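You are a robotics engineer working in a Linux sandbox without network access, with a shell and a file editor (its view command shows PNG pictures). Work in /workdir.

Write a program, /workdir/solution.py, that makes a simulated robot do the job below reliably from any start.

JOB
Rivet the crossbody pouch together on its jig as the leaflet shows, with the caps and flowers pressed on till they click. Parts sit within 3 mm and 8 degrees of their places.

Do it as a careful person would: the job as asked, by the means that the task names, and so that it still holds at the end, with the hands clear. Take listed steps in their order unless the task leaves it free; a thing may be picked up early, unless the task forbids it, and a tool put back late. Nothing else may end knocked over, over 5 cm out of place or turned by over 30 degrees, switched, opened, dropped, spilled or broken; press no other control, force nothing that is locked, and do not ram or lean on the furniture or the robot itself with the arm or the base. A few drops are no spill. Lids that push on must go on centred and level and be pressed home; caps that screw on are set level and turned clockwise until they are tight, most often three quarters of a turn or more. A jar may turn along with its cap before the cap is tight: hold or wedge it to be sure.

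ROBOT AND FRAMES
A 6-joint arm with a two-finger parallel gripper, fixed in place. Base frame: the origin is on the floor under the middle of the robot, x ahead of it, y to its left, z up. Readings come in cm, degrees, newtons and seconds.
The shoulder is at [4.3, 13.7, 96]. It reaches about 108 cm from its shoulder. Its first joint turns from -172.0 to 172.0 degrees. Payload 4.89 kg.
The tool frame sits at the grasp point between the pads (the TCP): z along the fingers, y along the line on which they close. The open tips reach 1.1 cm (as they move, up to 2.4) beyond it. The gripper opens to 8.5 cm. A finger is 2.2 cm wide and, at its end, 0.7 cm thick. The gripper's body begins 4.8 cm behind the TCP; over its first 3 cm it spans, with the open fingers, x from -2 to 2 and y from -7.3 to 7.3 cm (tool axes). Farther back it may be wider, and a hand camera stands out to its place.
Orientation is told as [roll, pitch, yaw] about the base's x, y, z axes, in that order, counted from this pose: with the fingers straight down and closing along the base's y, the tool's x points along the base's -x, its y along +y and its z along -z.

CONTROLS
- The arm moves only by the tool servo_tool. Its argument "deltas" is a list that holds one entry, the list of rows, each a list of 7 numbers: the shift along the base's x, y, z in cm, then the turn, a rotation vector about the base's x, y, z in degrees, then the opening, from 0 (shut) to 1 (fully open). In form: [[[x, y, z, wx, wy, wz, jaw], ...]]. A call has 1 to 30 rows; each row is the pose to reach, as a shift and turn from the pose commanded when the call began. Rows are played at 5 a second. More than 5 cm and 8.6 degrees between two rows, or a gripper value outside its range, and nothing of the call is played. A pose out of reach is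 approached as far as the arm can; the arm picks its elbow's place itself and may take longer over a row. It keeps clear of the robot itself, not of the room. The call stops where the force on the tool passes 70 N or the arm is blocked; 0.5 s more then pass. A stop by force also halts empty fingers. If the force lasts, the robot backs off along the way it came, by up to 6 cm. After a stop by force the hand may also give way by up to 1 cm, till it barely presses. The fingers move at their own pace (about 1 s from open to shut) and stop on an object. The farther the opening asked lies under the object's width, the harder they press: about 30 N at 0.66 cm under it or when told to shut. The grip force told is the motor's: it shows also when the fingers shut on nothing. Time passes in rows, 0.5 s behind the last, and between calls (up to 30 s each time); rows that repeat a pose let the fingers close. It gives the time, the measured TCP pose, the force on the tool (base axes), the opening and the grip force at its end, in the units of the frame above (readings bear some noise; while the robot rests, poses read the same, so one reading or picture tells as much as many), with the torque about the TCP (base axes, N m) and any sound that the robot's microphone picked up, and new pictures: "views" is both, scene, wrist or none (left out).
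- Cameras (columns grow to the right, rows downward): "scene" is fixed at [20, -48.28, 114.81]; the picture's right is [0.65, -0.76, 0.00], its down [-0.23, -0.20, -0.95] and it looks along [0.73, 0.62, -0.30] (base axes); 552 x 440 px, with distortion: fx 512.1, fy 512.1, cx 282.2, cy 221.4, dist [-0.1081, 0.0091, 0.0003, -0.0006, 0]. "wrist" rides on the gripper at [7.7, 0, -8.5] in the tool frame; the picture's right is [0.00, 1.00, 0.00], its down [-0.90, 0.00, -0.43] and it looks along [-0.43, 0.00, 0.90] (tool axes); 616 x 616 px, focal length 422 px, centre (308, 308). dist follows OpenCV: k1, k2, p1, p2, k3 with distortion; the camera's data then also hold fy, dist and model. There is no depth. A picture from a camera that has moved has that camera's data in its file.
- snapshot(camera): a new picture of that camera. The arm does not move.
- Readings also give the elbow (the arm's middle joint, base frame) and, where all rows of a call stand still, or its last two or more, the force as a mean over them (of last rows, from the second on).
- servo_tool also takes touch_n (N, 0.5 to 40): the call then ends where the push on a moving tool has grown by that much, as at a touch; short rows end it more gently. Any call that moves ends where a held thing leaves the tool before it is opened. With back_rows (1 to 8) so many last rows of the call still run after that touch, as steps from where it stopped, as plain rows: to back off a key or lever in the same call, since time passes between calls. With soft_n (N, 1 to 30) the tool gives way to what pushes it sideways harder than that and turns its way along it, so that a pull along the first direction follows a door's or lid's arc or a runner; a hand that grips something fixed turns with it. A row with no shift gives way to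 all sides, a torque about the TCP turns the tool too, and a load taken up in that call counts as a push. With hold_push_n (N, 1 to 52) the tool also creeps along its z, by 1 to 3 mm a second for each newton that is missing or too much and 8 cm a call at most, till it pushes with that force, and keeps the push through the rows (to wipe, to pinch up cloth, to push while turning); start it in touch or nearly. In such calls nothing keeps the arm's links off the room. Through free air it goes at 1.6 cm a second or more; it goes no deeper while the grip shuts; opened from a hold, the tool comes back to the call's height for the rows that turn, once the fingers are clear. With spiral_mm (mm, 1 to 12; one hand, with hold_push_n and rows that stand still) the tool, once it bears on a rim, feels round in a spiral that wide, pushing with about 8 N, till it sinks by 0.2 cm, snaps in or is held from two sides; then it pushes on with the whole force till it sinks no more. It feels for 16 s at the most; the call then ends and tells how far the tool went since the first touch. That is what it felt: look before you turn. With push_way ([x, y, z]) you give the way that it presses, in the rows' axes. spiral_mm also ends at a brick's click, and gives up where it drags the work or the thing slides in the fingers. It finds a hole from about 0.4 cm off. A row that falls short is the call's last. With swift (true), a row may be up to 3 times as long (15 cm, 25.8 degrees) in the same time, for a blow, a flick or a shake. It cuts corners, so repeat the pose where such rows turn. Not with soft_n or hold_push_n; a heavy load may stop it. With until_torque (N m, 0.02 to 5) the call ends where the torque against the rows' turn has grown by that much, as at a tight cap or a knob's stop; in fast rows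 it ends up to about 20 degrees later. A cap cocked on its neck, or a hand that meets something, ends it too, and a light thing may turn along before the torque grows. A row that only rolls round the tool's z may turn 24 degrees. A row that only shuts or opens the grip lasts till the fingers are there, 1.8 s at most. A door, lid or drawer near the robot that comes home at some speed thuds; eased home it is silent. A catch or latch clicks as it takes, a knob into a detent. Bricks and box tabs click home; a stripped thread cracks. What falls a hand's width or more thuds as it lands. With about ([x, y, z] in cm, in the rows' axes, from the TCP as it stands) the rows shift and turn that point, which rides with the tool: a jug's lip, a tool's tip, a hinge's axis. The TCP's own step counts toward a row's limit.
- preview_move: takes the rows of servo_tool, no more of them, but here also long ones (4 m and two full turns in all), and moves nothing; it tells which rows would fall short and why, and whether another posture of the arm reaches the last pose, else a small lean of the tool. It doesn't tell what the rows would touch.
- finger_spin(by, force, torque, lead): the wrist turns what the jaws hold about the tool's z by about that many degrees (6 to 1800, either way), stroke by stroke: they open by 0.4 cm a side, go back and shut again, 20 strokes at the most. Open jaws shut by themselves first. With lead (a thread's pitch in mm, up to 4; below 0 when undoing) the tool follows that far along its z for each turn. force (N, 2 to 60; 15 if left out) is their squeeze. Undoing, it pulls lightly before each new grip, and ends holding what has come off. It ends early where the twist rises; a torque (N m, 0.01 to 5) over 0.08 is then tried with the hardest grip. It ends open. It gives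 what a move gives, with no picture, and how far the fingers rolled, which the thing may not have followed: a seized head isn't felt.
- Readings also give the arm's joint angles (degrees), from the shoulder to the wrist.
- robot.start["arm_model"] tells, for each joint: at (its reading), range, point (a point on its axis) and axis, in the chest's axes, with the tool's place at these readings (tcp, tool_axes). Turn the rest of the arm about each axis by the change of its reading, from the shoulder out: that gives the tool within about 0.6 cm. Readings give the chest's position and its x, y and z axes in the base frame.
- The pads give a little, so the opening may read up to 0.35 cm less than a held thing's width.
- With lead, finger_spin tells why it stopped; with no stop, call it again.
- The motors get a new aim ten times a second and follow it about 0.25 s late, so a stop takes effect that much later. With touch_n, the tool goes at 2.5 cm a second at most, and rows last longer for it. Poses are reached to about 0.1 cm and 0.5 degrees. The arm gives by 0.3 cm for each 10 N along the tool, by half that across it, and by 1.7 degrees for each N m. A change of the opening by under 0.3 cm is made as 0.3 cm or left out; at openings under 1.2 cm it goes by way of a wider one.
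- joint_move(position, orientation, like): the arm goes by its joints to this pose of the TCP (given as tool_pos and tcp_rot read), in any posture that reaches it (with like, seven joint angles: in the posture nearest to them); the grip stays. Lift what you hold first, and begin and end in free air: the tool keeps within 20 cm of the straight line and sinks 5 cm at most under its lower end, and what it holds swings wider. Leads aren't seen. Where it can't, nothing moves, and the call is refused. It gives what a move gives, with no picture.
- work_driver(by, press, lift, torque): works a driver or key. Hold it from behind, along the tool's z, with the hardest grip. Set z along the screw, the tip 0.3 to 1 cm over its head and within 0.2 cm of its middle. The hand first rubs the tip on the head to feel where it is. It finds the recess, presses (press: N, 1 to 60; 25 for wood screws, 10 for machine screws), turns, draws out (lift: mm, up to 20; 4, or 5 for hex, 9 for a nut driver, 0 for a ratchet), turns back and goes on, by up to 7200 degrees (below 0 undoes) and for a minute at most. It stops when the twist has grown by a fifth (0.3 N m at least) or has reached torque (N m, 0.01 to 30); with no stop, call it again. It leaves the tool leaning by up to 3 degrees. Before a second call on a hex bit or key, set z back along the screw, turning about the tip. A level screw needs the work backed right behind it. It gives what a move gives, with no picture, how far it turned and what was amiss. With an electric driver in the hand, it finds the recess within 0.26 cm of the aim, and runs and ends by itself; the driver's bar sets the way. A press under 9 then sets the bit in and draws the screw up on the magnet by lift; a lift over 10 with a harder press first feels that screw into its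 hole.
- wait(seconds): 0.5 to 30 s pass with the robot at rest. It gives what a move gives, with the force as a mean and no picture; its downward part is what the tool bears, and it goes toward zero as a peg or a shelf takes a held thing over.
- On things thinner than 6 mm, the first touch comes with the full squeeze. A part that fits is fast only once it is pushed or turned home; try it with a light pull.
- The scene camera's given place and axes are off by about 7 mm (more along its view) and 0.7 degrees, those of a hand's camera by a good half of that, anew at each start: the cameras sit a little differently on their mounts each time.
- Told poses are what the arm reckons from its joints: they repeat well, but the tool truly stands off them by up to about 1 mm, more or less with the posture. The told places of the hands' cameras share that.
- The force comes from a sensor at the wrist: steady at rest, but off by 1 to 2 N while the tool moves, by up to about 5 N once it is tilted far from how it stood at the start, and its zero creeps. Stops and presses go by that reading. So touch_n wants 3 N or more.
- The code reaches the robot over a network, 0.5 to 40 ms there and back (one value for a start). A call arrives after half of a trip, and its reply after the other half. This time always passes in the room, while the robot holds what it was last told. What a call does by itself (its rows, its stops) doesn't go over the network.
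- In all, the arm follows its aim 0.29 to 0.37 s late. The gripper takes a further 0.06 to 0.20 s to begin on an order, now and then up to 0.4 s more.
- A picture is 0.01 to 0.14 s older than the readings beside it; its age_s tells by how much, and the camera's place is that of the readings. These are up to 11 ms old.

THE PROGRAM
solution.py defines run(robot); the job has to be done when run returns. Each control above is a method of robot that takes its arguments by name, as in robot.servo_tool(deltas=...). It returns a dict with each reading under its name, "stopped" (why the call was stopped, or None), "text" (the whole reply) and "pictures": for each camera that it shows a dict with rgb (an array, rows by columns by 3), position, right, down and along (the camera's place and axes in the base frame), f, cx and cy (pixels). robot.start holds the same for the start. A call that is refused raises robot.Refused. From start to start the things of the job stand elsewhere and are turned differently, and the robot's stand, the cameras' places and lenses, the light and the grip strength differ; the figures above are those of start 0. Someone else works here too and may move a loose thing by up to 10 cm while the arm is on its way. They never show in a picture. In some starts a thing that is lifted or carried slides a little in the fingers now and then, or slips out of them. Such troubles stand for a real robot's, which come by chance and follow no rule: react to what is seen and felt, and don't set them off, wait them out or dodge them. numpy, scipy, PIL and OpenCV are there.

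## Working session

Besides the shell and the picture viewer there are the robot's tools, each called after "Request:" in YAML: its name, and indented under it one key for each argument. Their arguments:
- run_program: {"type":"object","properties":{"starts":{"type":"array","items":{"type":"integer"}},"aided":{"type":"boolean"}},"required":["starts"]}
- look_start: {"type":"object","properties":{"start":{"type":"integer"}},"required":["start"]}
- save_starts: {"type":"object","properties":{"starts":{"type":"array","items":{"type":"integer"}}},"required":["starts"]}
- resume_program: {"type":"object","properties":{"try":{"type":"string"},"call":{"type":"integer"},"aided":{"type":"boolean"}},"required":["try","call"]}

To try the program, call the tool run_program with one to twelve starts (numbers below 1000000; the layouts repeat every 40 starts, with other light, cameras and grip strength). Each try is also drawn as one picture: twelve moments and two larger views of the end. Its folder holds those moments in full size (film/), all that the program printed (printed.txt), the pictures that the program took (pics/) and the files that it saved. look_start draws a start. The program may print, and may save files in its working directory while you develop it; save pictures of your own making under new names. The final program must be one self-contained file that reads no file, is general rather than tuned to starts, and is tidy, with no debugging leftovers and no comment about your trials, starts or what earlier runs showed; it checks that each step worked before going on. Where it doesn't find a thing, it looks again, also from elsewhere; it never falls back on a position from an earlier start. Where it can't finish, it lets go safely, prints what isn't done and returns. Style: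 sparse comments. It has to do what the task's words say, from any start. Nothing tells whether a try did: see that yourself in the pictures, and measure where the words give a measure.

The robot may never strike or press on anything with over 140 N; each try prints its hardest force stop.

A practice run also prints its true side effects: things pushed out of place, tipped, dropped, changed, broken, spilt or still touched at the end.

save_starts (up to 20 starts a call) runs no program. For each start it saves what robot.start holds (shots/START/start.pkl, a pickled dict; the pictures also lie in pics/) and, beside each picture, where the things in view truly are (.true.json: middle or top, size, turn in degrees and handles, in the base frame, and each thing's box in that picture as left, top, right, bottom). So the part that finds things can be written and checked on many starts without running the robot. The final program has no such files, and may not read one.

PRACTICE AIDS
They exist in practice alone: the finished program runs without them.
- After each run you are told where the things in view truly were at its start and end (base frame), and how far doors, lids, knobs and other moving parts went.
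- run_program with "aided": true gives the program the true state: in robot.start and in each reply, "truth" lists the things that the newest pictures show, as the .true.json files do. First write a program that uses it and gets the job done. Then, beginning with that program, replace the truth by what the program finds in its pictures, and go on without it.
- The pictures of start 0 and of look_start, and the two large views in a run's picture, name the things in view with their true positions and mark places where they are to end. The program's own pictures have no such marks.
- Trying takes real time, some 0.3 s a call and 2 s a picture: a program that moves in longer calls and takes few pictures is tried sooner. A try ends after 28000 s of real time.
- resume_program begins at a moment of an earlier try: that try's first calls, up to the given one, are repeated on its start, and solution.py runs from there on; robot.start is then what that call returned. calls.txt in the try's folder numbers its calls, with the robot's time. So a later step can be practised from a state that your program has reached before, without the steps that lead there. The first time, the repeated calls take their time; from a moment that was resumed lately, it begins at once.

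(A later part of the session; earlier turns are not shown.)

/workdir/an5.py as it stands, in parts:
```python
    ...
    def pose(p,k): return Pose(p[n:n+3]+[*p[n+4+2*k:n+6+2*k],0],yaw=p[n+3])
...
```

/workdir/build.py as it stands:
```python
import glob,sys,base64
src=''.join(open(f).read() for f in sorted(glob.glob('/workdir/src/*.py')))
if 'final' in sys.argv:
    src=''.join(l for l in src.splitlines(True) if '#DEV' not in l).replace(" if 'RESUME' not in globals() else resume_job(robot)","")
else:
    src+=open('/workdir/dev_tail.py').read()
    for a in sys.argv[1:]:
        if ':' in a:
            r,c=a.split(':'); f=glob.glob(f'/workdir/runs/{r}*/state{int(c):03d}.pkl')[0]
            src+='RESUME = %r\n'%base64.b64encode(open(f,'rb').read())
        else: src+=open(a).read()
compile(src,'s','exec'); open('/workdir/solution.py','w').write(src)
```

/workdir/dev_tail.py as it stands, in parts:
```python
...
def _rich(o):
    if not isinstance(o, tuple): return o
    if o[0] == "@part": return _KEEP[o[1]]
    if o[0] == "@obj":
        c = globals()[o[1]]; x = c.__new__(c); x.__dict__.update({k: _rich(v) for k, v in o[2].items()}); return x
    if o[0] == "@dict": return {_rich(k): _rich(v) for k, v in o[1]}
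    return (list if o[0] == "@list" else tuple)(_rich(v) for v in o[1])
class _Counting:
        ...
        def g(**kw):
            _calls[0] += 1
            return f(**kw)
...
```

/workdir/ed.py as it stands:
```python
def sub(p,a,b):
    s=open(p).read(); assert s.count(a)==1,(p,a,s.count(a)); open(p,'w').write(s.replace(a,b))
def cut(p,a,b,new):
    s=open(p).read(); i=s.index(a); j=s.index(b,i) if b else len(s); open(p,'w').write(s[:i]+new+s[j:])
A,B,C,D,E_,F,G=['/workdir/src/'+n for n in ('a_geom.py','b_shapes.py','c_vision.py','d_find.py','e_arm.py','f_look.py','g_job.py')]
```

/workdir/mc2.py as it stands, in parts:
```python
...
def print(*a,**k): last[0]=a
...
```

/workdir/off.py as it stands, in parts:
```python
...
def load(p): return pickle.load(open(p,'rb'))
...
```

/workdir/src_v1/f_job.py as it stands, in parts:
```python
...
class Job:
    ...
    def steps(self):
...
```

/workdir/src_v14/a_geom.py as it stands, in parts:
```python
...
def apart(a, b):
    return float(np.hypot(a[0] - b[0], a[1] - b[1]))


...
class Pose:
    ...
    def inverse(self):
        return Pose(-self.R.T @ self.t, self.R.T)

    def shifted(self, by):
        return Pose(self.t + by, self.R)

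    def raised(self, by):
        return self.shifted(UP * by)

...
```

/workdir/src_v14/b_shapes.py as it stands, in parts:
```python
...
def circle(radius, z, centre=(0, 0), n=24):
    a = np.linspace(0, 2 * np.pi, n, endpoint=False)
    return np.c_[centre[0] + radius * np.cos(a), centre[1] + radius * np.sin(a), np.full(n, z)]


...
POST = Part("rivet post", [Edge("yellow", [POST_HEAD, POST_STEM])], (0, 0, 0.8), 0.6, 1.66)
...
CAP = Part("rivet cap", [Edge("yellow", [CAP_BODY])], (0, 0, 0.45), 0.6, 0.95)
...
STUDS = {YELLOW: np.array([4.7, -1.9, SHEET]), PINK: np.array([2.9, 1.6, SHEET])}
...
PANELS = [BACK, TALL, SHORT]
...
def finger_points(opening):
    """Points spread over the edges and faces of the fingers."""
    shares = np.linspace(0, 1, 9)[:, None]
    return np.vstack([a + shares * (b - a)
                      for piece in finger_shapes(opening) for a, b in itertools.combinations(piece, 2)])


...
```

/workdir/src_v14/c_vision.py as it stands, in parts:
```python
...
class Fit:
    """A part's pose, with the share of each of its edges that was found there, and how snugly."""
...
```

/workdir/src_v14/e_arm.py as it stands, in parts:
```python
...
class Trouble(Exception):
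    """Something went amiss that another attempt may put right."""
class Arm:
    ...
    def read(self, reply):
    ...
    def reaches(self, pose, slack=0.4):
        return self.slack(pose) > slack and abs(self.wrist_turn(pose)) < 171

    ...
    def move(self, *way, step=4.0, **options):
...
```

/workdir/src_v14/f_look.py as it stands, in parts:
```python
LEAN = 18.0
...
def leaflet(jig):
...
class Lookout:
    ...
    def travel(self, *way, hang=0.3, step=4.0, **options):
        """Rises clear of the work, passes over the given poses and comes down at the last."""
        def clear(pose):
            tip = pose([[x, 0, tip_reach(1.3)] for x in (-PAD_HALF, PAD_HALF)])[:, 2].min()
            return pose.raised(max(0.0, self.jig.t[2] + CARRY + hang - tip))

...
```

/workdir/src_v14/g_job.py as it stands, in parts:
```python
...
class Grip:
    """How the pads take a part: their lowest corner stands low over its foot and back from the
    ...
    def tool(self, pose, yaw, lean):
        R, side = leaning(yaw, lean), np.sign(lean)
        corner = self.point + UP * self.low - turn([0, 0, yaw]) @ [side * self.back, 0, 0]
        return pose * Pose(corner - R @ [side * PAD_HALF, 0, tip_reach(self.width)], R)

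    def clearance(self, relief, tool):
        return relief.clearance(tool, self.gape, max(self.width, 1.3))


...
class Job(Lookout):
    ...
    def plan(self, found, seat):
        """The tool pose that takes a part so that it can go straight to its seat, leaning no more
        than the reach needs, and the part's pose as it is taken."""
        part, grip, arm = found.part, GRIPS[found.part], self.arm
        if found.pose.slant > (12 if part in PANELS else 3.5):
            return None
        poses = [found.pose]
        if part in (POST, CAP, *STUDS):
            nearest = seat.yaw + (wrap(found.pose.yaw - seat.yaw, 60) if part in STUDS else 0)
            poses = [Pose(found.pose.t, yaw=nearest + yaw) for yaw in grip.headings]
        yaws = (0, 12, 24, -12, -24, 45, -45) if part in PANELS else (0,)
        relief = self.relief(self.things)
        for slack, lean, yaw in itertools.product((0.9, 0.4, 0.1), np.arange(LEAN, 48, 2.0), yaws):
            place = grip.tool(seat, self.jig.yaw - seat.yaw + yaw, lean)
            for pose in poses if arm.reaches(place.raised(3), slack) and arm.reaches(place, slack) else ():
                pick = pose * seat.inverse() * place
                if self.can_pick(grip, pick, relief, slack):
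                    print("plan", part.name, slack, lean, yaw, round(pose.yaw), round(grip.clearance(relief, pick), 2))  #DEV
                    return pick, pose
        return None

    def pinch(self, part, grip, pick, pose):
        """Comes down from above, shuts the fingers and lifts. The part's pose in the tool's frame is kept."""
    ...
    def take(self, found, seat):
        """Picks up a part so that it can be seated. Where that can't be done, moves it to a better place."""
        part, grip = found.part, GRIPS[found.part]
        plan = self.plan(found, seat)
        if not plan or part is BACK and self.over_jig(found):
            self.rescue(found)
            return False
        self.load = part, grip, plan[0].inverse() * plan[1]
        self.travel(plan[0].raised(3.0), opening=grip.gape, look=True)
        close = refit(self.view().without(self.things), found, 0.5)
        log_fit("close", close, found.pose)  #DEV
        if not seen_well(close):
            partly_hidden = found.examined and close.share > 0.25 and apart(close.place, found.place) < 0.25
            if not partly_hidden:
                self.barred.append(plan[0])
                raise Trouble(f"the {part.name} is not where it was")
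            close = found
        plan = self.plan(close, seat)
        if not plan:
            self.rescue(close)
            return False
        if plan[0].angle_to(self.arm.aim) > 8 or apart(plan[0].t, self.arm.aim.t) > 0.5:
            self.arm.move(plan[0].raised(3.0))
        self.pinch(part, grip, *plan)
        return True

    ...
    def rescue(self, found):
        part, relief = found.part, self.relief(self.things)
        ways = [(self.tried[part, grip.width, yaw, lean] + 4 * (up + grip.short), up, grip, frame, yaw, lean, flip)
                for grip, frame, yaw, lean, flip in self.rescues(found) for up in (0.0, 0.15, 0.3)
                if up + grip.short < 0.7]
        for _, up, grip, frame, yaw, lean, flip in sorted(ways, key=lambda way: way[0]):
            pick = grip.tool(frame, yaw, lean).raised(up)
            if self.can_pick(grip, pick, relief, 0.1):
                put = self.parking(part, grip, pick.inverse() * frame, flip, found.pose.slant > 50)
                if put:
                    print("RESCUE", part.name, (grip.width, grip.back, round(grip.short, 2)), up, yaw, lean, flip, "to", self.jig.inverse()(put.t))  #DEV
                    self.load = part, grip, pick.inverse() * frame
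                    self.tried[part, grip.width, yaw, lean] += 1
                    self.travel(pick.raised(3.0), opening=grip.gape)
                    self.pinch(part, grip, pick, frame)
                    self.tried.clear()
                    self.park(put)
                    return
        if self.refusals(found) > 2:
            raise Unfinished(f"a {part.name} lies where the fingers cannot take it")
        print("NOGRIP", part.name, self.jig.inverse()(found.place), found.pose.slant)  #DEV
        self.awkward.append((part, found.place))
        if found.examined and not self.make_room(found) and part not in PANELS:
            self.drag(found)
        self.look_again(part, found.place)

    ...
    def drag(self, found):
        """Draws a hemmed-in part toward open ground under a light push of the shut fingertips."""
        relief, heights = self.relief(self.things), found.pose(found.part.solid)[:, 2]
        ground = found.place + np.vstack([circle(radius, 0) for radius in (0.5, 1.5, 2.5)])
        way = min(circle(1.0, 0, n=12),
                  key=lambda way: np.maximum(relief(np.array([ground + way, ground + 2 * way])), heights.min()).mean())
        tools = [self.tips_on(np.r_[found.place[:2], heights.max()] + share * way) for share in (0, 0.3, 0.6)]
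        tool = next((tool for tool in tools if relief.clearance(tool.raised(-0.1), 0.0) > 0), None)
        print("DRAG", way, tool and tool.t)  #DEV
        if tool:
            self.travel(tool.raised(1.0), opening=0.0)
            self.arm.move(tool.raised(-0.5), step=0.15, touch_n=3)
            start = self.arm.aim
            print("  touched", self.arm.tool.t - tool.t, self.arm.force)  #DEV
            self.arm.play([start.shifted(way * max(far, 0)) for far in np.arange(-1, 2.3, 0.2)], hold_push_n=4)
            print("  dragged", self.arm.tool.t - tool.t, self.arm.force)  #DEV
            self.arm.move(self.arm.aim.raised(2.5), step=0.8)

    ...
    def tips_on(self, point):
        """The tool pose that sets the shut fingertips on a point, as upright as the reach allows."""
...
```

```bash
cd /workdir && python - <<'E'
import glob,re,collections
C=collections.defaultdict(collections.Counter); M=collections.Counter()
for f in sorted(glob.glob('runs/04[0-9]*/log.txt')+glob.glob('runs/05*/log.txt')+glob.glob('runs/03[5-9]*/log.txt')):
    L=open(f).read().splitlines(); last=None
    for i,l in enumerate(L):
        m=re.match(r'plan (\w+ \w+) ([\d.]+) ([\d.]+) (-?\d+) (-?\d+) (-?[\d.]+)',l)
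        if m: last=(m.group(1),float(m.group(3)),int(m.group(5)),float(m.group(6)))
        if l.startswith('RESCUE'): last=None
        if l.startswith('grip') and last:
            C[last[0]][last[1]]+=1
            nxt=' '.join(L[i+1:i+3])
            if 'fingers missed' in nxt: print('miss',f[5:17],last)
            elif last[1]>32 and 'panel' not in last[0] and 'pocket' not in last[0]: print('steep',f[5:17],last,l[:30])
        if "fingers' way" in l: print('way',f[5:17],last)
for k,v in C.items(): print(k,sorted(v.items()))
E
```

```text
steep 038_start170 ('rivet post', 36.0, 90, 0.03) grip rivet post 0.49 29.2 [-0.
steep 038_start183 ('rivet post', 36.0, -90, 0.11) grip rivet post 0.49 20.6 [-0.
steep 039_start162 ('rivet post', 40.0, 90, 0.1) grip rivet post 0.47 23.5 [ 0.
steep 040_start163 ('rivet post', 42.0, -90, 0.03) grip rivet post 0.49 27.8 [ 0.
steep 040_start163 ('rivet post', 38.0, -90, 0.13) grip rivet post 0.49 27.6 [ 0.
steep 040_start169 ('rivet post', 42.0, 90, 0.11) grip rivet post 0.48 21.8 [-0.
steep 040_start169 ('rivet post', 42.0, -90, 0.05) grip rivet post 0.48 21.6 [0. 
way 040_start203 ('rivet post', 42.0, -90, 0.02)
way 040_start203 None
steep 040_start209 ('rivet post', 34.0, -90, 0.05) grip rivet post 0.48 39.0 [-0.
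way 040_start209 None
steep 041_start140 ('rivet cap', 34.0, 90, 0.05) grip rivet cap 1.2 23.7 [-0.05
steep 044_start143 ('rivet cap', 44.0, 90, 0.05) grip rivet cap 1.11 27.0 [ 0.0
steep 044_start147 ('rivet cap', 42.0, 90, 0.02) grip rivet cap 1.13 43.2 [-0.0
rivet post [(18.0, 612), (20.0, 1), (24.0, 1), (26.0, 2), (28.0, 1), (32.0, 2), (34.0, 1), (36.0, 2), (38.0, 1), (40.0, 1), (42.0, 3)]
back panel [(18.0, 43), (20.0, 3), (22.0, 6), (24.0, 3), (26.0, 1), (28.0, 1), (30.0, 6), (32.0, 4), (34.0, 9), (36.0, 1), (40.0, 2), (42.0, 10), (44.0, 7)]
tall pocket [(18.0, 96)]
short pocket [(18.0, 103)]
strap tab [(18.0, 201), (20.0, 7)]
rivet cap [(18.0, 592), (20.0, 9), (22.0, 1), (34.0, 1), (42.0, 1), (44.0, 1)]
yellow flower [(18.0, 85), (20.0, 1)]
pink flower [(18.0, 83), (20.0, 4), (26.0, 1), (32.0, 1)]
```

```bash
cd /workdir && python - <<'E'
from ed import *
sub(B,'''    shares = np.linspace(0, 1, 9)[:, None]
    return np.vstack([a + shares * (b - a)
                      for piece in finger_shapes(opening) for a, b in itertools.combinations(piece, 2)])
''','''    return np.vstack([np.linspace(a, b, count) for piece, count in zip(finger_shapes(opening), (25, 25, 9, 9, 9, 9))
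                      for a, b in itertools.combinations(piece, 2)])
''')
sub(G,'''    def clearance(self, relief, tool):
        return relief.clearance(tool, self.gape''','''    def holds(self, part, lean):
        """Whether the leaning pads still reach well down the part's sides."""
        return self.low + self.back * np.tan(np.radians(abs(lean))) < part.height - 0.45

    def clearance(self, relief, tool):
        return relief.clearance(tool, self.gape''')
sub(G,'''        if found.pose.slant > (12 if part in PANELS else 3.5):
            return None
''','''        if found.pose.slant > (12 if part in PANELS else 3.5) or self.tried[part] > 1:
            return None
''')
sub(G,'''        relief = self.relief(self.things)
        for slack, lean, yaw in itertools.product((0.9, 0.4, 0.1), np.arange(LEAN, 48, 2.0), yaws):
''','''        leans = [lean for lean in np.arange(LEAN, 48, 2.0) if grip.holds(part, lean)]
        relief = self.relief(self.things)
        for slack, lean, yaw in itertools.product((0.9, 0.4, 0.1), leans, yaws):
''')
sub(G,'''        self.pinch(part, grip, *plan)
''','''        self.tried[part] += 1
        self.pinch(part, grip, *plan)
        self.tried.clear()
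''')
sub(G,'''                if up + grip.short < 0.7]
''','''                if up + grip.short < 0.7 and self.tried.total() < 5]
''')
sub(G,'''        self.awkward.append((part, found.place))
''','''        self.awkward.append((part, found.place))
        self.tried.clear()
''')
E
cat > x9.py <<'E'

# practice only: let small parts fall just inside the tray's rim, to test the recovery
_seen, _rng, _carry = set(), [], Job.carry
def _c(self, step, height):
    if not _rng: _rng.append(np.random.default_rng(int(abs(self.jig.t.sum()) * 1e6) % 2 ** 31))
    r = _rng[0]
    new = step.name not in _seen; _seen.add(step.name)
    if new and step.part in (POST, CAP, *STUDS) and r.random() < (0.15 if step.part is POST else 0.6) and -1 in self.trays:
        part, grip, held = self.load
        tray, relief = self.trays[-1], self.relief([t for t in self.things])
        for _ in range(200):
            gap = part.radius + r.uniform(0.0, 0.25)
            spot = [r.uniform(-10.15 + gap, 10.15 - gap), 14.15 - gap] if r.random() < 0.7 else [r.choice([-1, 1]) * (10.15 - gap), r.uniform(0, 14.15 - gap)]
            at = Pose(tray([*spot, 0.9]), step.seat.R); tool = at * held.inverse()
            if all(apart(at.t, f.place) > f.part.radius + part.radius + 0.1 for f in self.loose) and self.arm.reaches(tool.raised(2)) and relief.clearance(tool, grip.gape) > 0.05:
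                self.travel(tool, step=2.5)
                self.arm.grip(grip.gape); self.arm.move(self.arm.aim.raised(2)); self.arm.grip(0.0)
                print("FALL", step.name, spot)
                raise Trouble("the part left the fingers")
    return _carry(self, step, height)
Job.carry = _c
E
cat > /tmp/r3.py <<'E'
exec(open('off.py').read())
import time
j=Job.__new__(Job); j.__dict__.update(_rich(load('runs/053_start232/state192.pkl')['state']))
j.steps=list(leaflet(j.jig)); j.tried=collections.Counter()
for s in j.steps[:16]: s.done=True
j.loose=[f for f in j.loose if f.part is not CAP]
class Stop(Exception): pass
def stop(*a,**k): raise Stop
j.travel=stop
r=np.random.default_rng(1)
for n in range(24):
    gap=0.58+r.uniform(0,0.2)
    spot=[r.uniform(-9.5,9.5),14.15-gap] if n<12 else [7.3,14.15-gap] if n<16 else [r.choice([-1,1])*(10.15-gap),r.uniform(0,13.5)]
    f=Fit(CAP,Pose(j.trays[-1]([*spot,0])),[1],[50],1); f.examined=True; j.tried.clear(); j.awkward=[]
    print(np.round(spot,2),end=' '); t=time.time()
    if not j.plan(f,j.steps[16].seat):
        try: j.rescue(f)
        except Stop: pass
E
python /tmp/r3.py
```

```text
[ 8.56 13.47] RESCUE rivet cap (1.2, 0.35, np.float64(0.34)) 0.3 90 30 0 to [-4.188 19.795  2.158]
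[ 8.52 13.54] RESCUE rivet cap (1.2, 0.35, np.float64(0.34)) 0.3 90 30 0 to [-4.188 19.795  2.158]
[-1.46 13.51] RESCUE rivet cap (1.18, 0.4, 0.0) 0.0 -90 -42 0 to [-2.194 19.583  1.759]
[-1.73 13.4 ] RESCUE rivet cap (1.18, 0.4, 0.0) 0.0 -90 8 0 to [-3.235 19.803  1.769]
[-8.98 13.46] NOGRIP rivet cap [ -8.029 -13.571  -0.43 ] 0.0
DRAG [ 0.866 -0.5    0.   ] [77.234 -7.191 78.734]
[ 0.72 13.42] RESCUE rivet cap (1.18, 0.4, 0.0) 0.0 -90 8 0 to [-3.235 19.803  1.769]
[ 5.48 13.5 ] RESCUE rivet cap (1.18, 0.4, 0.0) 0.0 -90 -42 0 to [-2.194 19.583  1.759]
[-0.88 13.51] RESCUE rivet cap (1.18, 0.4, 0.0) 0.0 -90 -42 0 to [-2.194 19.583  1.759]
[-1.84 13.54] RESCUE rivet cap (1.18, 0.4, 0.0) 0.0 -90 -42 0 to [-2.194 19.583  1.759]
[-4.52 13.53] RESCUE rivet cap (1.18, 0.4, 0.0) 0.0 -90 -42 0 to [-2.194 19.583  1.759]
[-4.17 13.42] RESCUE rivet cap (1.18, 0.4, 0.0) 0.0 -90 -42 0 to [-2.194 19.583  1.759]
[ 9.13 13.47] NOGRIP rivet cap [ 10.077 -13.956  -0.43 ] 0.0
DRAG [-1.  0.  0.] [95.342 -7.512 78.734]
[ 7.3  13.38] RESCUE rivet cap (1.18, 0.4, 0.0) 0.3 -90 -30 0 to [-1.834 20.291  2.168]
[ 7.3  13.43] RESCUE rivet cap (1.18, 0.4, 0.0) 0.3 -90 -30 0 to [-1.834 20.291  2.168]
[ 7.3  13.46] RESCUE rivet cap (1.18, 0.4, 0.0) 0.3 -90 -30 0 to [-1.834 20.291  2.168]
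[ 7.3  13.51] RESCUE rivet cap (1.18, 0.4, 0.0) 0.3 -90 -30 0 to [-1.834 20.291  2.168]
[-9.54  6.97] RESCUE rivet cap (1.18, 0.4, 0.0) 0.0 0 -42 0 to [-2.194 19.583  1.759]
[9.55 8.42] NOGRIP rivet cap [ 10.379 -19.02   -0.43 ] 0.0
DRAG [-1.  0.  0.] [ 95.661 -12.574  78.734]
[-9.41 12.38] RESCUE rivet cap (1.2, 0.35, np.float64(0.19)) 0.15 0 8 0 to [-3.185 19.803  1.91 ]
[9.56 7.14] NOGRIP rivet cap [ 10.366 -20.301  -0.43 ] 0.0
DRAG [-0.866  0.5    0.   ] [ 95.653 -13.855  78.734]
[-9.48  8.66] RESCUE rivet cap (1.18, 0.4, 0.0) 0.0 0 -42 0 to [-2.194 19.583  1.759]
[-9.4  8. ] RESCUE rivet cap (1.18, 0.4, 0.0) 0.0 0 8 0 to [-3.235 19.803  1.769]
[-9.52  6.88] RESCUE rivet cap (1.18, 0.4, 0.0) 0.0 0 -42 0 to [-2.194 19.583  1.759]
[ 9.47 10.17] NOGRIP rivet cap [ 10.338 -17.27   -0.43 ] 0.0
DRAG [-0. -1.  0.] [ 95.615 -10.824  78.734]
```

```bash
cd /workdir && python build.py x9.py && tail -5 solution.py | cut -c1-100
```

```text
                self.arm.grip(grip.gape); self.arm.move(self.arm.aim.raised(2)); self.arm.grip(0.0)
                print("FALL", step.name, spot)
                raise Trouble("the part left the fingers")
    return _carry(self, step, height)
Job.carry = _c
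```

Request:
run_program:
  starts: [506,501,512,523,534,545]

```text
start 506: the program ran to its end; ended at 839 s after 362 calls; force stops 0; side effects: none; picture: runs/056_start506/film.png
truly, at the start (base frame, cm): rivet post middle [74.8, -9.0, 76.3], turned -92.0 degrees; rivet post middle [74.7, -13.2, 76.3], turned -92.0 degrees; rivet post middle [74.6, -17.4, 76.3], turned -92.0 degrees; rivet post middle [79.0, -9.1, 76.3], turned -92.0 degrees; rivet post middle [78.9, -13.3, 76.3], turned -92.0 degrees; rivet post middle [78.8, -17.5, 76.3], turned -92.0 degrees; back panel middle [82.3, 42.8, 76.2], turned -91.0 degrees; tall pocket middle [81.6, 28.8, 76.2], turned -91.0 degrees; short pocket middle [86.0, -28.6, 76.2], turned -92.0 degrees; strap tab middle [75.4, -24.4, 76.0], turned -92.0 degrees; strap tab middle [75.2, -31.4, 76.0], turned -92.0 degrees; rivet cap middle [83.2, -9.2, 76.0], turned -92.0 degrees; rivet cap middle [83.1, -13.4, 76.0], turned -92.0 degrees; rivet cap middle [83.0, -17.6, 76.0], turned -92.0 degrees; rivet cap middle [87.4, -9.4, 76.0], turned -92.0 degrees; rivet cap middle [87.3, -13.6, 76.0], turned -92.0 degrees
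truly, at the end (base frame, cm): back panel middle [89.0, 6.5, 77.1], turned -90.0 degrees; tall pocket middle [87.2, 6.5, 77.3], turned -90.0 degrees; short pocket middle [85.0, 6.5, 77.6], turned -90.0 degrees; strap tab middle [93.8, 13.1, 77.5], turned 90.0 degrees; strap tab middle [93.9, -0.1, 77.5], turned -91.0 degrees; rivet cap middle [93.8, 2.1, 77.7], turned -113.0 degrees; rivet cap middle [89.8, 2.1, 77.7], turned -91.0 degrees; rivet cap middle [80.3, 10.9, 77.7], turned -16.0 degrees; rivet cap middle [93.8, 10.9, 77.7], turned -92.0 degrees; rivet cap middle [89.8, 10.9, 77.7], turned -93.0 degrees; rivet cap middle [80.3, 2.1, 77.7], turned -22.0 degrees; felt flower middle [83.1, 8.1, 77.8], turned -150.0 degrees; felt flower middle [84.9, 4.6, 77.8], turned 149.0 degrees; rivet jig middle [89.0, 6.5, 76.1], turned -90.0 degrees; crossbody pouch leaflet middle [113.5, 6.5, 88.3], turned -90.0 degrees; rivet tray middle [82.3, -21.0, 75.6], turned -92.0 degrees
Done: the pouch is riveted together.

start 501: the program ran to its end; ended at 679 s after 288 calls; force stops 0; side effects: none; picture: runs/056_start501/film.png
truly, at the start (base frame, cm): rivet post middle [80.6, -4.8, 76.3], turned -91.0 degrees; rivet post middle [80.5, -9.0, 76.3], turned -91.0 degrees; rivet post middle [80.4, -13.2, 76.3], turned -91.0 degrees; rivet post middle [84.8, -4.9, 76.3], turned -91.0 degrees; rivet post middle [84.7, -9.1, 76.3], turned -91.0 degrees; rivet post middle [84.6, -13.3, 76.3], turned -91.0 degrees; back panel middle [87.4, 46.8, 76.2], turned -88.0 degrees; tall pocket middle [87.5, 32.8, 76.2], turned -88.0 degrees; short pocket middle [91.9, -24.3, 76.2], turned -91.0 degrees; strap tab middle [81.3, -20.2, 76.0], turned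 -91.0 degrees; strap tab middle [81.2, -27.2, 76.0], turned -91.0 degrees; rivet cap middle [89.0, -5.0, 76.0], turned -91.0 degrees; rivet cap middle [88.9, -9.2, 76.0], turned -91.0 degrees; rivet cap middle [88.8, -13.4, 76.0], turned -91.0 degrees; rivet cap middle [93.2, -5.1, 76.0], turned -91.0 degrees; rivet cap middle [93.1, -9.3, 76.0], turned -91.0 degrees
truly, at the end (base frame, cm): back panel middle [94.0, 11.5, 77.1], turned -90.0 degrees; tall pocket middle [92.1, 11.5, 77.3], turned -90.0 degrees; short pocket middle [90.1, 11.4, 77.6], turned -90.0 degrees; strap tab middle [98.8, 18.0, 77.5], turned 90.0 degrees; strap tab middle [98.8, 4.9, 77.5], turned -92.0 degrees; rivet cap middle [98.8, 15.8, 77.7], turned -91.0 degrees; rivet cap middle [85.3, 15.9, 77.7], turned -23.0 degrees; rivet cap middle [94.8, 7.1, 77.7], turned -91.0 degrees; rivet cap middle [97.4, -2.8, 76.0], turned -92.0 degrees; rivet cap middle [98.8, 7.0, 77.7], turned -4.0 degrees; rivet cap middle [94.8, 15.9, 77.7], turned -91.0 degrees; felt flower middle [96.9, -5.7, 76.1], turned -91.0 degrees; felt flower middle [96.8, -11.7, 76.1], turned -91.0 degrees; rivet jig middle [94.0, 11.5, 76.1], turned -90.0 degrees; rivet tray middle [88.2, -16.6, 75.6], turned -91.0 degrees; crossbody pouch leaflet middle [118.5, 11.5, 88.3], turned -90.0 degrees
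Not done: cap 6, yellow flower, pink flower (a rivet cap lies where the fingers cannot take it).

start 512: the program ran to its end; ended at 617 s after 286 calls; force stops 0; side effects: none; picture: runs/056_start512/film.png
truly, at the start (base frame, cm): rivet post middle [78.7, -8.8, 76.3], turned -91.0 degrees; rivet post middle [78.6, -13.0, 76.3], turned -91.0 degrees; rivet post middle [82.9, -8.9, 76.3], turned -91.0 degrees; back panel middle [88.2, 43.6, 76.2], turned -90.0 degrees; tall pocket middle [87.9, 29.6, 76.2], turned -90.0 degrees; short pocket middle [90.0, -28.4, 76.2], turned -91.0 degrees; strap tab middle [79.4, -24.2, 76.0], turned -91.0 degrees; strap tab middle [79.3, -31.2, 76.0], turned -91.0 degrees; rivet cap middle [87.1, -9.0, 76.0], turned -91.0 degrees; rivet cap middle [91.2, -13.3, 76.0], turned -91.0 degrees; felt flower middle [95.0, -10.0, 76.1], turned -91.0 degrees; felt flower middle [94.9, -16.0, 76.1], turned -91.0 degrees
truly, at the end (base frame, cm): back panel middle [94.0, 6.6, 77.1], turned -90.0 degrees; tall pocket middle [92.1, 6.5, 77.3], turned -90.0 degrees; short pocket middle [90.0, 6.5, 77.6], turned -90.0 degrees; strap tab middle [98.7, 13.0, 77.5], turned 90.0 degrees; strap tab middle [98.9, -0.1, 77.5], turned -91.0 degrees; rivet cap middle [98.8, 2.1, 77.7], turned -92.0 degrees; rivet cap middle [94.8, 2.1, 77.7], turned -3.0 degrees; rivet cap middle [85.3, 10.9, 77.7], turned -92.0 degrees; rivet cap middle [98.8, 10.9, 77.7], turned -5.0 degrees; rivet cap middle [94.8, 10.9, 77.7], turned -91.0 degrees; rivet cap middle [85.3, 2.1, 77.7], turned -94.0 degrees; felt flower middle [88.1, 8.1, 77.8], turned -90.0 degrees; felt flower middle [89.9, 4.6, 77.8], turned -87.0 degrees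; rivet jig middle [94.0, 6.5, 76.1], turned -90.0 degrees; crossbody pouch leaflet middle [118.5, 6.5, 88.3], turned -90.0 degrees; rivet tray middle [86.3, -20.8, 75.6], turned -91.0 degrees
truly, parts that move: sewing pedal turns from 0 (shut) to 11 (open) degrees: -0 at the start, -0 to -0 on the way, -0 at the end
Done: the pouch is riveted together.

start 523: the program ran to its end; ended at 926 s after 379 calls; force stops 0; side effects: none; picture: runs/056_start523/film.png
truly, at the start (base frame, cm): rivet post middle [78.7, 6.6, 76.3], turned -92.0 degrees; rivet post middle [78.6, 2.4, 76.3], turned -92.0 degrees; rivet post middle [78.4, -1.8, 76.3], turned -92.0 degrees; rivet post middle [82.9, 6.4, 76.3], turned -92.0 degrees; rivet post middle [82.8, 2.3, 76.3], turned -92.0 degrees; rivet post middle [82.6, -1.9, 76.3], turned -92.0 degrees; back panel middle [86.7, 55.4, 76.2], turned -91.0 degrees; tall pocket middle [86.0, 41.4, 76.2], turned -91.0 degrees; short pocket middle [89.7, -13.1, 76.2], turned -92.0 degrees; strap tab middle [79.2, -8.8, 76.0], turned -92.0 degrees; strap tab middle [79.0, -15.8, 76.0], turned -92.0 degrees; rivet cap middle [87.1, 6.3, 76.0], turned -92.0 degrees; rivet cap middle [87.0, 2.1, 76.0], turned -92.0 degrees; rivet cap middle [86.8, -2.1, 76.0], turned -92.0 degrees; rivet cap middle [91.3, 6.1, 76.0], turned -92.0 degrees; rivet cap middle [91.2, 1.9, 76.0], turned -92.0 degrees
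truly, at the end (base frame, cm): back panel middle [94.1, 21.4, 77.1], turned -90.0 degrees; tall pocket middle [92.1, 21.5, 77.3], turned -90.0 degrees; short pocket middle [90.1, 21.5, 77.6], turned -90.0 degrees; strap tab middle [98.8, 28.0, 77.5], turned 90.0 degrees; strap tab middle [98.8, 14.9, 77.5], turned -90.0 degrees; rivet cap middle [98.8, 25.9, 77.7], turned -92.0 degrees; rivet cap middle [94.8, 25.8, 77.7], turned -6.0 degrees; rivet cap middle [85.3, 25.8, 77.7], turned 21.0 degrees; rivet cap middle [85.3, 17.1, 77.7], turned 157.0 degrees; rivet cap middle [98.8, 17.0, 77.7], turned -93.0 degrees; rivet cap middle [94.8, 17.1, 77.7], turned -92.0 degrees; felt flower middle [88.2, 23.1, 77.8], turned -89.0 degrees; felt flower middle [90.0, 19.6, 77.8], turned -90.0 degrees; rivet jig middle [94.0, 21.5, 76.1], turned -90.0 degrees; crossbody pouch leaflet middle [118.5, 21.5, 88.3], turned -90.0 degrees; rivet tray middle [86.1, -5.4, 75.6], turned -92.0 degrees
Done: the pouch is riveted together.

start 534: the program ran to its end; ended at 807 s after 324 calls; force stops 0; side effects: none; picture: runs/056_start534/film.png
truly, at the start (base frame, cm): rivet post middle [70.3, 0.4, 76.3], turned -92.0 degrees; rivet post middle [70.2, -3.8, 76.3], turned -92.0 degrees; rivet post middle [70.1, -8.0, 76.3], turned -92.0 degrees; rivet post middle [74.5, 0.3, 76.3], turned -92.0 degrees; rivet post middle [74.4, -3.9, 76.3], turned -92.0 degrees; rivet post middle [74.3, -8.1, 76.3], turned -92.0 degrees; back panel middle [76.7, 50.3, 76.2], turned -90.0 degrees; tall pocket middle [76.2, 36.3, 76.2], turned -90.0 degrees; short pocket middle [81.5, -19.2, 76.2], turned -92.0 degrees; strap tab middle [71.0, -15.0, 76.0], turned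 -92.0 degrees; strap tab middle [70.8, -22.0, 76.0], turned -92.0 degrees; rivet cap middle [78.7, 0.2, 76.0], turned -92.0 degrees; rivet cap middle [78.6, -4.0, 76.0], turned -92.0 degrees; rivet cap middle [78.5, -8.2, 76.0], turned -92.0 degrees; rivet cap middle [82.9, 0.1, 76.0], turned -92.0 degrees; rivet cap middle [82.8, -4.1, 76.0], turned -92.0 degrees
truly, at the end (base frame, cm): back panel middle [84.1, 16.5, 77.1], turned -90.0 degrees; tall pocket middle [82.2, 16.5, 77.3], turned -90.0 degrees; short pocket middle [80.2, 16.5, 77.6], turned -90.0 degrees; strap tab middle [88.8, 23.1, 77.5], turned 90.0 degrees; strap tab middle [88.8, 9.9, 77.5], turned -91.0 degrees; rivet cap middle [87.1, 2.3, 76.0], turned -93.0 degrees; rivet cap middle [84.8, 20.9, 77.7], turned 156.0 degrees; rivet cap middle [84.8, 12.1, 77.7], turned -92.0 degrees; rivet cap middle [88.8, 20.9, 77.7], turned -6.0 degrees; rivet cap middle [88.8, 12.1, 77.7], turned -91.0 degrees; rivet cap middle [75.3, 20.9, 77.7], turned 158.0 degrees; felt flower middle [86.7, -0.6, 76.1], turned -91.0 degrees; felt flower middle [86.5, -6.6, 76.1], turned -91.0 degrees; rivet jig middle [84.0, 16.5, 76.1], turned -90.0 degrees; rivet tray middle [77.9, -11.4, 75.6], turned -91.0 degrees; crossbody pouch leaflet middle [108.5, 16.5, 88.3], turned -90.0 degrees
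Not done: cap 6, yellow flower, pink flower (a rivet cap lies where the fingers cannot take it).

start 545: the program ran to its end; ended at 875 s after 374 calls; force stops 0; side effects: none; picture: runs/056_start545/film.png
truly, at the start (base frame, cm): rivet post middle [80.2, -5.7, 76.3], turned -90.0 degrees; rivet post middle [80.2, -9.9, 76.3], turned -90.0 degrees; rivet post middle [80.2, -14.1, 76.3], turned -90.0 degrees; rivet post middle [84.4, -5.7, 76.3], turned -90.0 degrees; rivet post middle [84.4, -9.9, 76.3], turned -90.0 degrees; rivet post middle [84.4, -14.1, 76.3], turned -90.0 degrees; back panel middle [87.3, 45.8, 76.2], turned -91.0 degrees; tall pocket middle [86.7, 31.8, 76.2], turned -91.0 degrees; short pocket middle [91.9, -25.0, 76.2], turned -90.0 degrees; strap tab middle [81.2, -21.1, 76.0], turned -90.0 degrees; strap tab middle [81.2, -28.1, 76.0], turned -90.0 degrees; rivet cap middle [88.6, -5.7, 76.0], turned -90.0 degrees; rivet cap middle [88.6, -9.9, 76.0], turned -90.0 degrees; rivet cap middle [88.6, -14.1, 76.0], turned -90.0 degrees; rivet cap middle [92.8, -5.7, 76.0], turned -90.0 degrees; rivet cap middle [92.8, -9.9, 76.0], turned -90.0 degrees
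truly, at the end (base frame, cm): back panel middle [94.0, 11.5, 77.1], turned -90.0 degrees; tall pocket middle [92.1, 11.5, 77.3], turned -90.0 degrees; short pocket middle [90.1, 11.5, 77.6], turned -90.0 degrees; strap tab middle [98.8, 17.9, 77.5], turned 90.0 degrees; strap tab middle [98.8, 4.9, 77.5], turned -91.0 degrees; rivet cap middle [98.8, 7.1, 77.7], turned 0.0 degrees; rivet cap middle [94.8, 7.1, 77.7], turned -91.0 degrees; rivet cap middle [85.3, 15.9, 77.7], turned 180.0 degrees; rivet cap middle [98.8, 15.9, 77.7], turned -90.0 degrees; rivet cap middle [94.8, 15.9, 77.7], turned -90.0 degrees; rivet cap middle [85.3, 7.1, 77.7], turned -90.0 degrees; felt flower middle [88.2, 13.1, 77.8], turned -91.0 degrees; felt flower middle [90.0, 9.6, 77.8], turned -150.0 degrees; rivet jig middle [94.0, 11.5, 76.1], turned -90.0 degrees; crossbody pouch leaflet middle [118.5, 11.5, 88.3], turned -90.0 degrees; panel tray middle [87.2, 38.8, 75.6], turned -91.0 degrees
Done: the pouch is riveted together.
```

```bash
cd /workdir && cp final_v14.py solution.py; for r in runs/056_start*; do echo "$r"; grep "FALL\|RESCUE\|TROUBLE\|NOGRIP\|DRAG\|dragged\|touched\|SWEEP\|swept\|BAD\|NOTRAY" $r/log.txt | grep -v "part left" | sed 's/np.float64//g; s/ to \[.*//' | cut -c1-110; done
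```

```text
runs/056_start501
FALL cap 1 [8.975324041708213, 13.529353975411759]
NOGRIP rivet cap [ 12.1  -14.84  -0.47] 0.0001984633523808051
DRAG [0. 1. 0.] [97.41 -3.42 78.79]
  touched [-0.01  0.03 -0.01] [0.  0.4 0.2]
  dragged [-0.04  2.33 -0.4 ] [-0.8  0.  -0.6]
FALL cap 2 [-7.82036087340348, 13.390682590348316]
RESCUE rivet cap (1.2, 0.35, (0.15)) 0.0 -90 1 0
FALL cap 3 [(-9.484354597908478), 12.39907282686138]
NOGRIP rivet cap [ 12.08 -14.29  -0.49] 0.00021144820879369814
DRAG [0. 1. 0.] None
FALL cap 5 [4.132957881761472, 13.384190990015515]
RESCUE rivet cap (1.18, 0.4, 0.0) 0.0 -90 8 0
NOGRIP rivet cap [ 12.09 -14.31  -0.51] 8.033188858583354e-05
DRAG [0. 1. 0.] None
runs/056_start506
FALL post 6 [-5.629374245494269, 13.319448837415566]
FALL cap 2 [(-9.470114187601085), 1.1006884924239644]
RESCUE rivet cap (1.18, 0.4, 0.0) 0.0 0 8 0
FALL cap 5 [-1.1664590760492004, 13.51275379412293]
RESCUE rivet cap (1.18, 0.4, 0.0) 0.0 -90 -42 0
FALL cap 6 [-1.1177547690322047, 13.333001266428692]
RESCUE rivet cap (1.18, 0.4, 0.0) 0.0 -90 8 0
FALL yellow flower [5.557581348263215, 12.560703734767557]
RESCUE yellow flower (2.15, 0.95, 0.0) 0.15 60 18.0 0
FALL pink flower [-3.612311485664338, 12.43189824149701]
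runs/056_start512
FALL cap 1 [-2.848391355445769, 13.500337578965464]
RESCUE rivet cap (1.18, 0.4, 0.0) 0.0 -90 8 0
FALL cap 4 [-4.341847479183551, 13.467116744220325]
FALL cap 6 [(-9.345006357379274), 4.544571079625651]
runs/056_start523
FALL post 1 [-2.2728213221976974, 13.398632900634485]
FALL post 6 [-0.08049100041096047, 13.513566680416233]
FALL cap 1 [7.9684663996653775, 13.326449126934435]
NOGRIP rivet cap [  9.34 -13.97  -0.52] 0.00016178278452110397
DRAG [-0.87 -0.5   0.  ] None
FALL cap 3 [5.583032022359033, 13.485982214195896]
NOGRIP rivet cap [  6.94 -13.72  -0.52] 0.000275960457699574
DRAG [-0.87 -0.5   0.  ] [91.63  7.45 78.76]
  touched [ 0.02 -0.01  0.06] [0.8 0.7 1.8]
  dragged [-1.87 -1.05  0.05] [1.2 1.7 3.8]
FALL cap 5 [-6.345757971238131, 13.41285637679185]
RESCUE rivet cap (1.18, 0.4, 0.0) 0.0 -90 -42 0
TROUBLE cap 5 the fingers missed the rivet cap v100 [ -4.93 -14.64   1.94] 2.29
NOGRIP rivet cap [ -4.84 -12.84  -0.49] 0.00016391564636361608
DRAG [-0. -1.  0.] [80.39  8.1  78.78]
  touched [ 0.03 -0.01  0.04] [0.3 0.6 2.1]
  dragged [ 0.01 -2.2  -0.27] [0.4 0.8 1. ]
RESCUE rivet cap (1.18, 0.0, 0.0) 0.0 180 -52 90.00005205625496
RESCUE rivet cap (1.2, 0.35, (0.34)) 0.3 -90 30 0
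TROUBLE cap 6 the fingers missed the rivet cap v117 [  9.32 -13.34   2.07] 1.59
NOGRIP rivet cap [  9.34 -14.6   -0.47] 0.00011403232990221332
DRAG [-1.  0.  0.] None
NOGRIP rivet cap [  9.34 -14.6   -0.47] 8.84675951233379e-05
DRAG [-1.  0.  0.] [94.55  6.85 78.8 ]
  touched [ 0.01 -0.03  0.04] [0.7 0.3 1.7]
  dragged [-2.1   0.01  0.04] [2.4 0.6 3.3]
RESCUE rivet cap (1.2, 0.35, (0.34)) 0.15 120 -30 0
runs/056_start534
FALL cap 1 [-7.086597500847576, 13.418349938258709]
RESCUE rivet cap (1.18, 0.4, 0.0) 0.0 -90 8 0
FALL cap 2 [9.061447817651505, 13.530110351148647]
NOGRIP rivet cap [ 11.71 -14.64  -0.47] 0.00012697999524111255
DRAG [0. 1. 0.] [87.1   1.92 78.87]
  touched [ 0.01  0.02 -0.02] [0.7 0.1 0.7]
  dragged [-0.02  2.16 -0.4 ] [ 0.3  0.1 -0.5]
FALL cap 3 [-8.852032925705842, 13.366207766819477]
NOGRIP rivet cap [ -6.24 -14.26  -0.48] 0.0001739855791271693
DRAG [ 0.5  -0.87  0.  ] [69.15  2.2  78.86]
  touched [ 0.01 -0.03 -0.02] [-0.2  0.2  0. ]
  dragged [ 1.05 -1.87  0.01] [-2.2  1.2  5.4]
FALL cap 4 [-8.909785404193181, 13.525544465847934]
TROUBLE cap 4 the rivet cap is not where it was v95 [  3.04 -24.63   4.96] 2.28
NOGRIP rivet cap [ -6.3  -14.2   -0.45] 0.00022242565040192914
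DRAG [ 0.87 -0.5   0.  ] [69.09  2.26 78.89]
  touched [-0.05 -0.01 -0.05] [0.4 0.3 0.4]
  dragged [ 1.92 -1.12 -0.06] [-1.1  0.8  2.5]
FALL cap 5 [(-9.495286034366512), 6.801350815474523]
RESCUE rivet cap (1.18, 0.4, 0.0) 0.0 0 -42 0
NOGRIP rivet cap [ 11.71 -14.24  -0.5 ] 9.833604597615256e-05
DRAG [0. 1. 0.] None
NOGRIP rivet cap [ 11.74 -14.26  -0.51] 5.425998529540441e-05
DRAG [0. 1. 0.] None
runs/056_start545
FALL post 5 [1.6634015060594791, 13.394496245087453]
FALL cap 2 [-7.930387815639543, 13.47668936533665]
RESCUE rivet cap (1.18, 0.4, 0.0) 0.15 -90 8 0
FALL cap 3 [(-9.358019332554274), 3.9199262758001465]
RESCUE rivet cap (1.18, 0.4, 0.0) 0.0 0 18.0 0
FALL cap 5 [-7.076132781633466, 13.364727550664773]
FALL yellow flower [-1.9293124783072129, 12.583584005173853]
FALL pink flower [2.8549759612795214, 12.541936152718716]
BAD v113 pink flower [ 0.25 -0.18  0.16] 2.002429667903692 15.92596321123861 [0.28]
BAD v114 pink flower [ 0.32 -0.09  0.16] 2.1951285625632995 1.2980721506880286 [0.28]
RESCUE pink flower (2.15, 0.95, 0.0) 0.0 60 18.0 0
```

```bash
cd /workdir
python - <<'E'
from ed import *
s=open(G).read()
a=s.index('        relief, heights = self.relief(self.things), found.pose(found.part.solid)[:, 2]')
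b=s.index('        print("DRAG"')
new='''        relief, solid = self.relief(self.things), found.pose(found.part.solid)
        floor, top = solid[:, 2].min(), np.r_[found.place[:2], solid[:, 2].max()]
        core = found.place + 0.7 * (solid - found.place)
        ground = found.place + np.vstack([circle(radius, 0) for radius in (0.8, 1.5, 2.2)])

        def crowding(way):
            in_the_way = np.maximum(relief(np.array([core + far * way for far in (0.5, 1, 1.5, 2)])), floor + 0.2)
            return 5 * in_the_way.mean() + np.maximum(relief(ground + 2 * way), floor).mean()

        ways = sorted(circle(1.0, 0), key=crowding)[:4]
        options = [(way, self.tips_on(top + share * way)) for way in ways for share in (0, 0.3, 0.6)]
        way, tool = max(options, key=lambda option: min(
            0.1, *(relief.clearance(option[1].shifted(far * option[0]), 0.0) for far in (0, 1, 2))))
'''
s=s[:a]+new+s[b:]
s=s.replace('''        print("DRAG", way, tool and tool.t)  #DEV
        if tool:
''','''        print("DRAG", way, tool.t, relief.clearance(tool, 0.0))  #DEV
        if relief.clearance(tool, 0.0) > 0:
''')
open(G,'w').write(s)
E
sed -n '/def drag/,/def parking/p' src/g_job.py
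cat > /tmp/r4.py <<'E'
exec(open('off.py').read())
class Stop(Exception): pass
def stop(*a,**k): raise Stop
for run in ('056_start501','056_start534','056_start523','052_start110','044_start145'):
    L=open(f'runs/{run}/log.txt').read().splitlines(); call=None
    for l in L:
        if l.startswith('== step'): call=int(l.split()[4]); n=int(l.split()[2])
        if l.startswith('NOGRIP rivet') or l.startswith('NOGRIP') and 'flower' in l:
            j=Job.__new__(Job); j.__dict__.update(_rich(load(f'runs/{run}/state{call:03d}.pkl')['state']))
            j.steps=list(leaflet(j.jig))
            for s in j.steps[:n]: s.done=True
            at=np.array(l.split('[')[1].split(']')[0].split(),float)
            f=min(j.loose,key=lambda f:np.linalg.norm(j.jig.inverse()(f.place)-at)); j.loose.remove(f); j.travel=stop
            print(run,np.round(j.trays[-1].inverse()(f.place),1),[np.round(j.trays[-1].inverse()(g.place)[:2],1) for g in j.loose if apart(g.place,f.place)<5],end=' ')
            try: j.drag(f)
            except Stop: pass
E
python /tmp/r4.py
```

```text
    def drag(self, found):
        """Draws a hemmed-in part toward open ground under a light push of the shut fingertips."""
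        relief, solid = self.relief(self.things), found.pose(found.part.solid)
        floor, top = solid[:, 2].min(), np.r_[found.place[:2], solid[:, 2].max()]
        core = found.place + 0.7 * (solid - found.place)
        ground = found.place + np.vstack([circle(radius, 0) for radius in (0.8, 1.5, 2.2)])

        def crowding(way):
            in_the_way = np.maximum(relief(np.array([core + far * way for far in (0.5, 1, 1.5, 2)])), floor + 0.2)
            return 5 * in_the_way.mean() + np.maximum(relief(ground + 2 * way), floor).mean()

        ways = sorted(circle(1.0, 0), key=crowding)[:4]
        options = [(way, self.tips_on(top + share * way)) for way in ways for share in (0, 0.3, 0.6)]
        way, tool = max(options, key=lambda option: min(
            0.1, *(relief.clearance(option[1].shifted(far * option[0]), 0.0) for far in (0, 1, 2))))
        print("DRAG", way, tool.t, relief.clearance(tool, 0.0))  #DEV
        if relief.clearance(tool, 0.0) > 0:
            self.travel(tool.raised(1.0), opening=0.0)
            self.arm.move(tool.raised(-0.5), step=0.15, touch_n=3)
            start = self.arm.aim
            print("  touched", self.arm.tool.t - tool.t, self.arm.force)  #DEV
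            self.arm.play([start.shifted(way * max(far, 0)) for far in np.arange(-1, 2.3, 0.2)], hold_push_n=4)
            print("  dragged", self.arm.tool.t - tool.t, self.arm.force)  #DEV
            self.arm.move(self.arm.aim.raised(2.5), step=0.8)

    def parking(self, part, grip, held, flip=0, fallen=False):
056_start501 [ 9.1 13.6  0.4] [array([ 8.7, 10.9])] DRAG [-1.  0.  0.] [97.411 -3.424 78.787] 0.10832725329042603
056_start501 [ 9.1 13.9  0.4] [array([ 8.7, 11. ])] DRAG [-0.966 -0.259  0.   ] [97.106 -2.958 78.766] 0.08806423467798652
056_start501 [ 9.1 13.9  0.4] [array([ 8.7, 11.1])] DRAG [-0.966 -0.259  0.   ] [97.118 -2.978 78.747] 0.0683097673494899
056_start534 [ 9.1 13.7  0.4] [array([ 8.7, 11.1])] DRAG [-0.966 -0.259  0.   ] [87.096  1.917 78.873] 0.11489839052644868
056_start534 [-8.8 13.4  0.4] [] DRAG [ 0.5   -0.866  0.   ] [69.146  2.205 78.859] 0.10146337333031852
056_start534 [-8.9 13.5  0.4] [] DRAG [ 0.5   -0.866  0.   ] [69.088  2.262 78.886] 0.12837488445181577
056_start534 [ 9.1 13.8  0.4] [array([ 8.7, 10.9])] DRAG [-0.966 -0.259  0.   ] [87.096  2.317 78.836] 0.07796995012078867
056_start534 [ 9.1 13.8  0.4] [array([ 8.7, 10.8])] DRAG [-0.966 -0.259  0.   ] [87.12   2.298 78.829] 0.07105138606688399
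056_start523 [ 8.  13.4  0.4] [array([ 8.6, 11.1])] DRAG [-0.866 -0.5    0.   ] [94.553  7.483 78.755] 0.052969560126157944
056_start523 [ 5.6 13.5  0.4] [array([ 8.6, 11.1]), array([ 8. , 13.4])] DRAG [-0.5   -0.866  0.   ] [92.003  7.489 78.757] 0.6132054048977551
056_start523 [-6.1 13.9  0.4] [] DRAG [-0. -1.  0.] [80.386  8.104 78.784] 0.6409443534775647
056_start523 [ 8.1 12.7  0.4] [array([ 8.6, 11. ])] DRAG [-0.966  0.259  0.   ] [94.554  6.856 78.802] 0.09993797429457629
056_start523 [ 8.1 12.7  0.4] [array([ 8.6, 11. ])] DRAG [-0.966  0.259  0.   ] [94.553  6.852 78.803] 0.1005266783762977
052_start110 [8.9 8.9 0.4] [array([ 8.6, 11. ]), array([8.6, 5. ])] DRAG [-0.866 -0.5    0.   ] [95.562  7.161 78.795] 0.10841227973546097
044_start145 [ 5.3 18.4  0. ] [] DRAG [ 0.866 -0.5    0.   ] [93.613  0.676 78.495] 0.2581662753892857
044_start145 [ 5.4 19.4  0. ] [] DRAG [-0.259 -0.966  0.   ] [93.019  0.684 78.508] 0.27080236133338076
044_start145 [ 5.3 19.4  0.1] [] DRAG [-0.259 -0.966  0.   ] [92.999  0.719 78.541] 0.304150781382063
```

```bash
cd /workdir && python build.py x9.py
```

```text
(no output)
```

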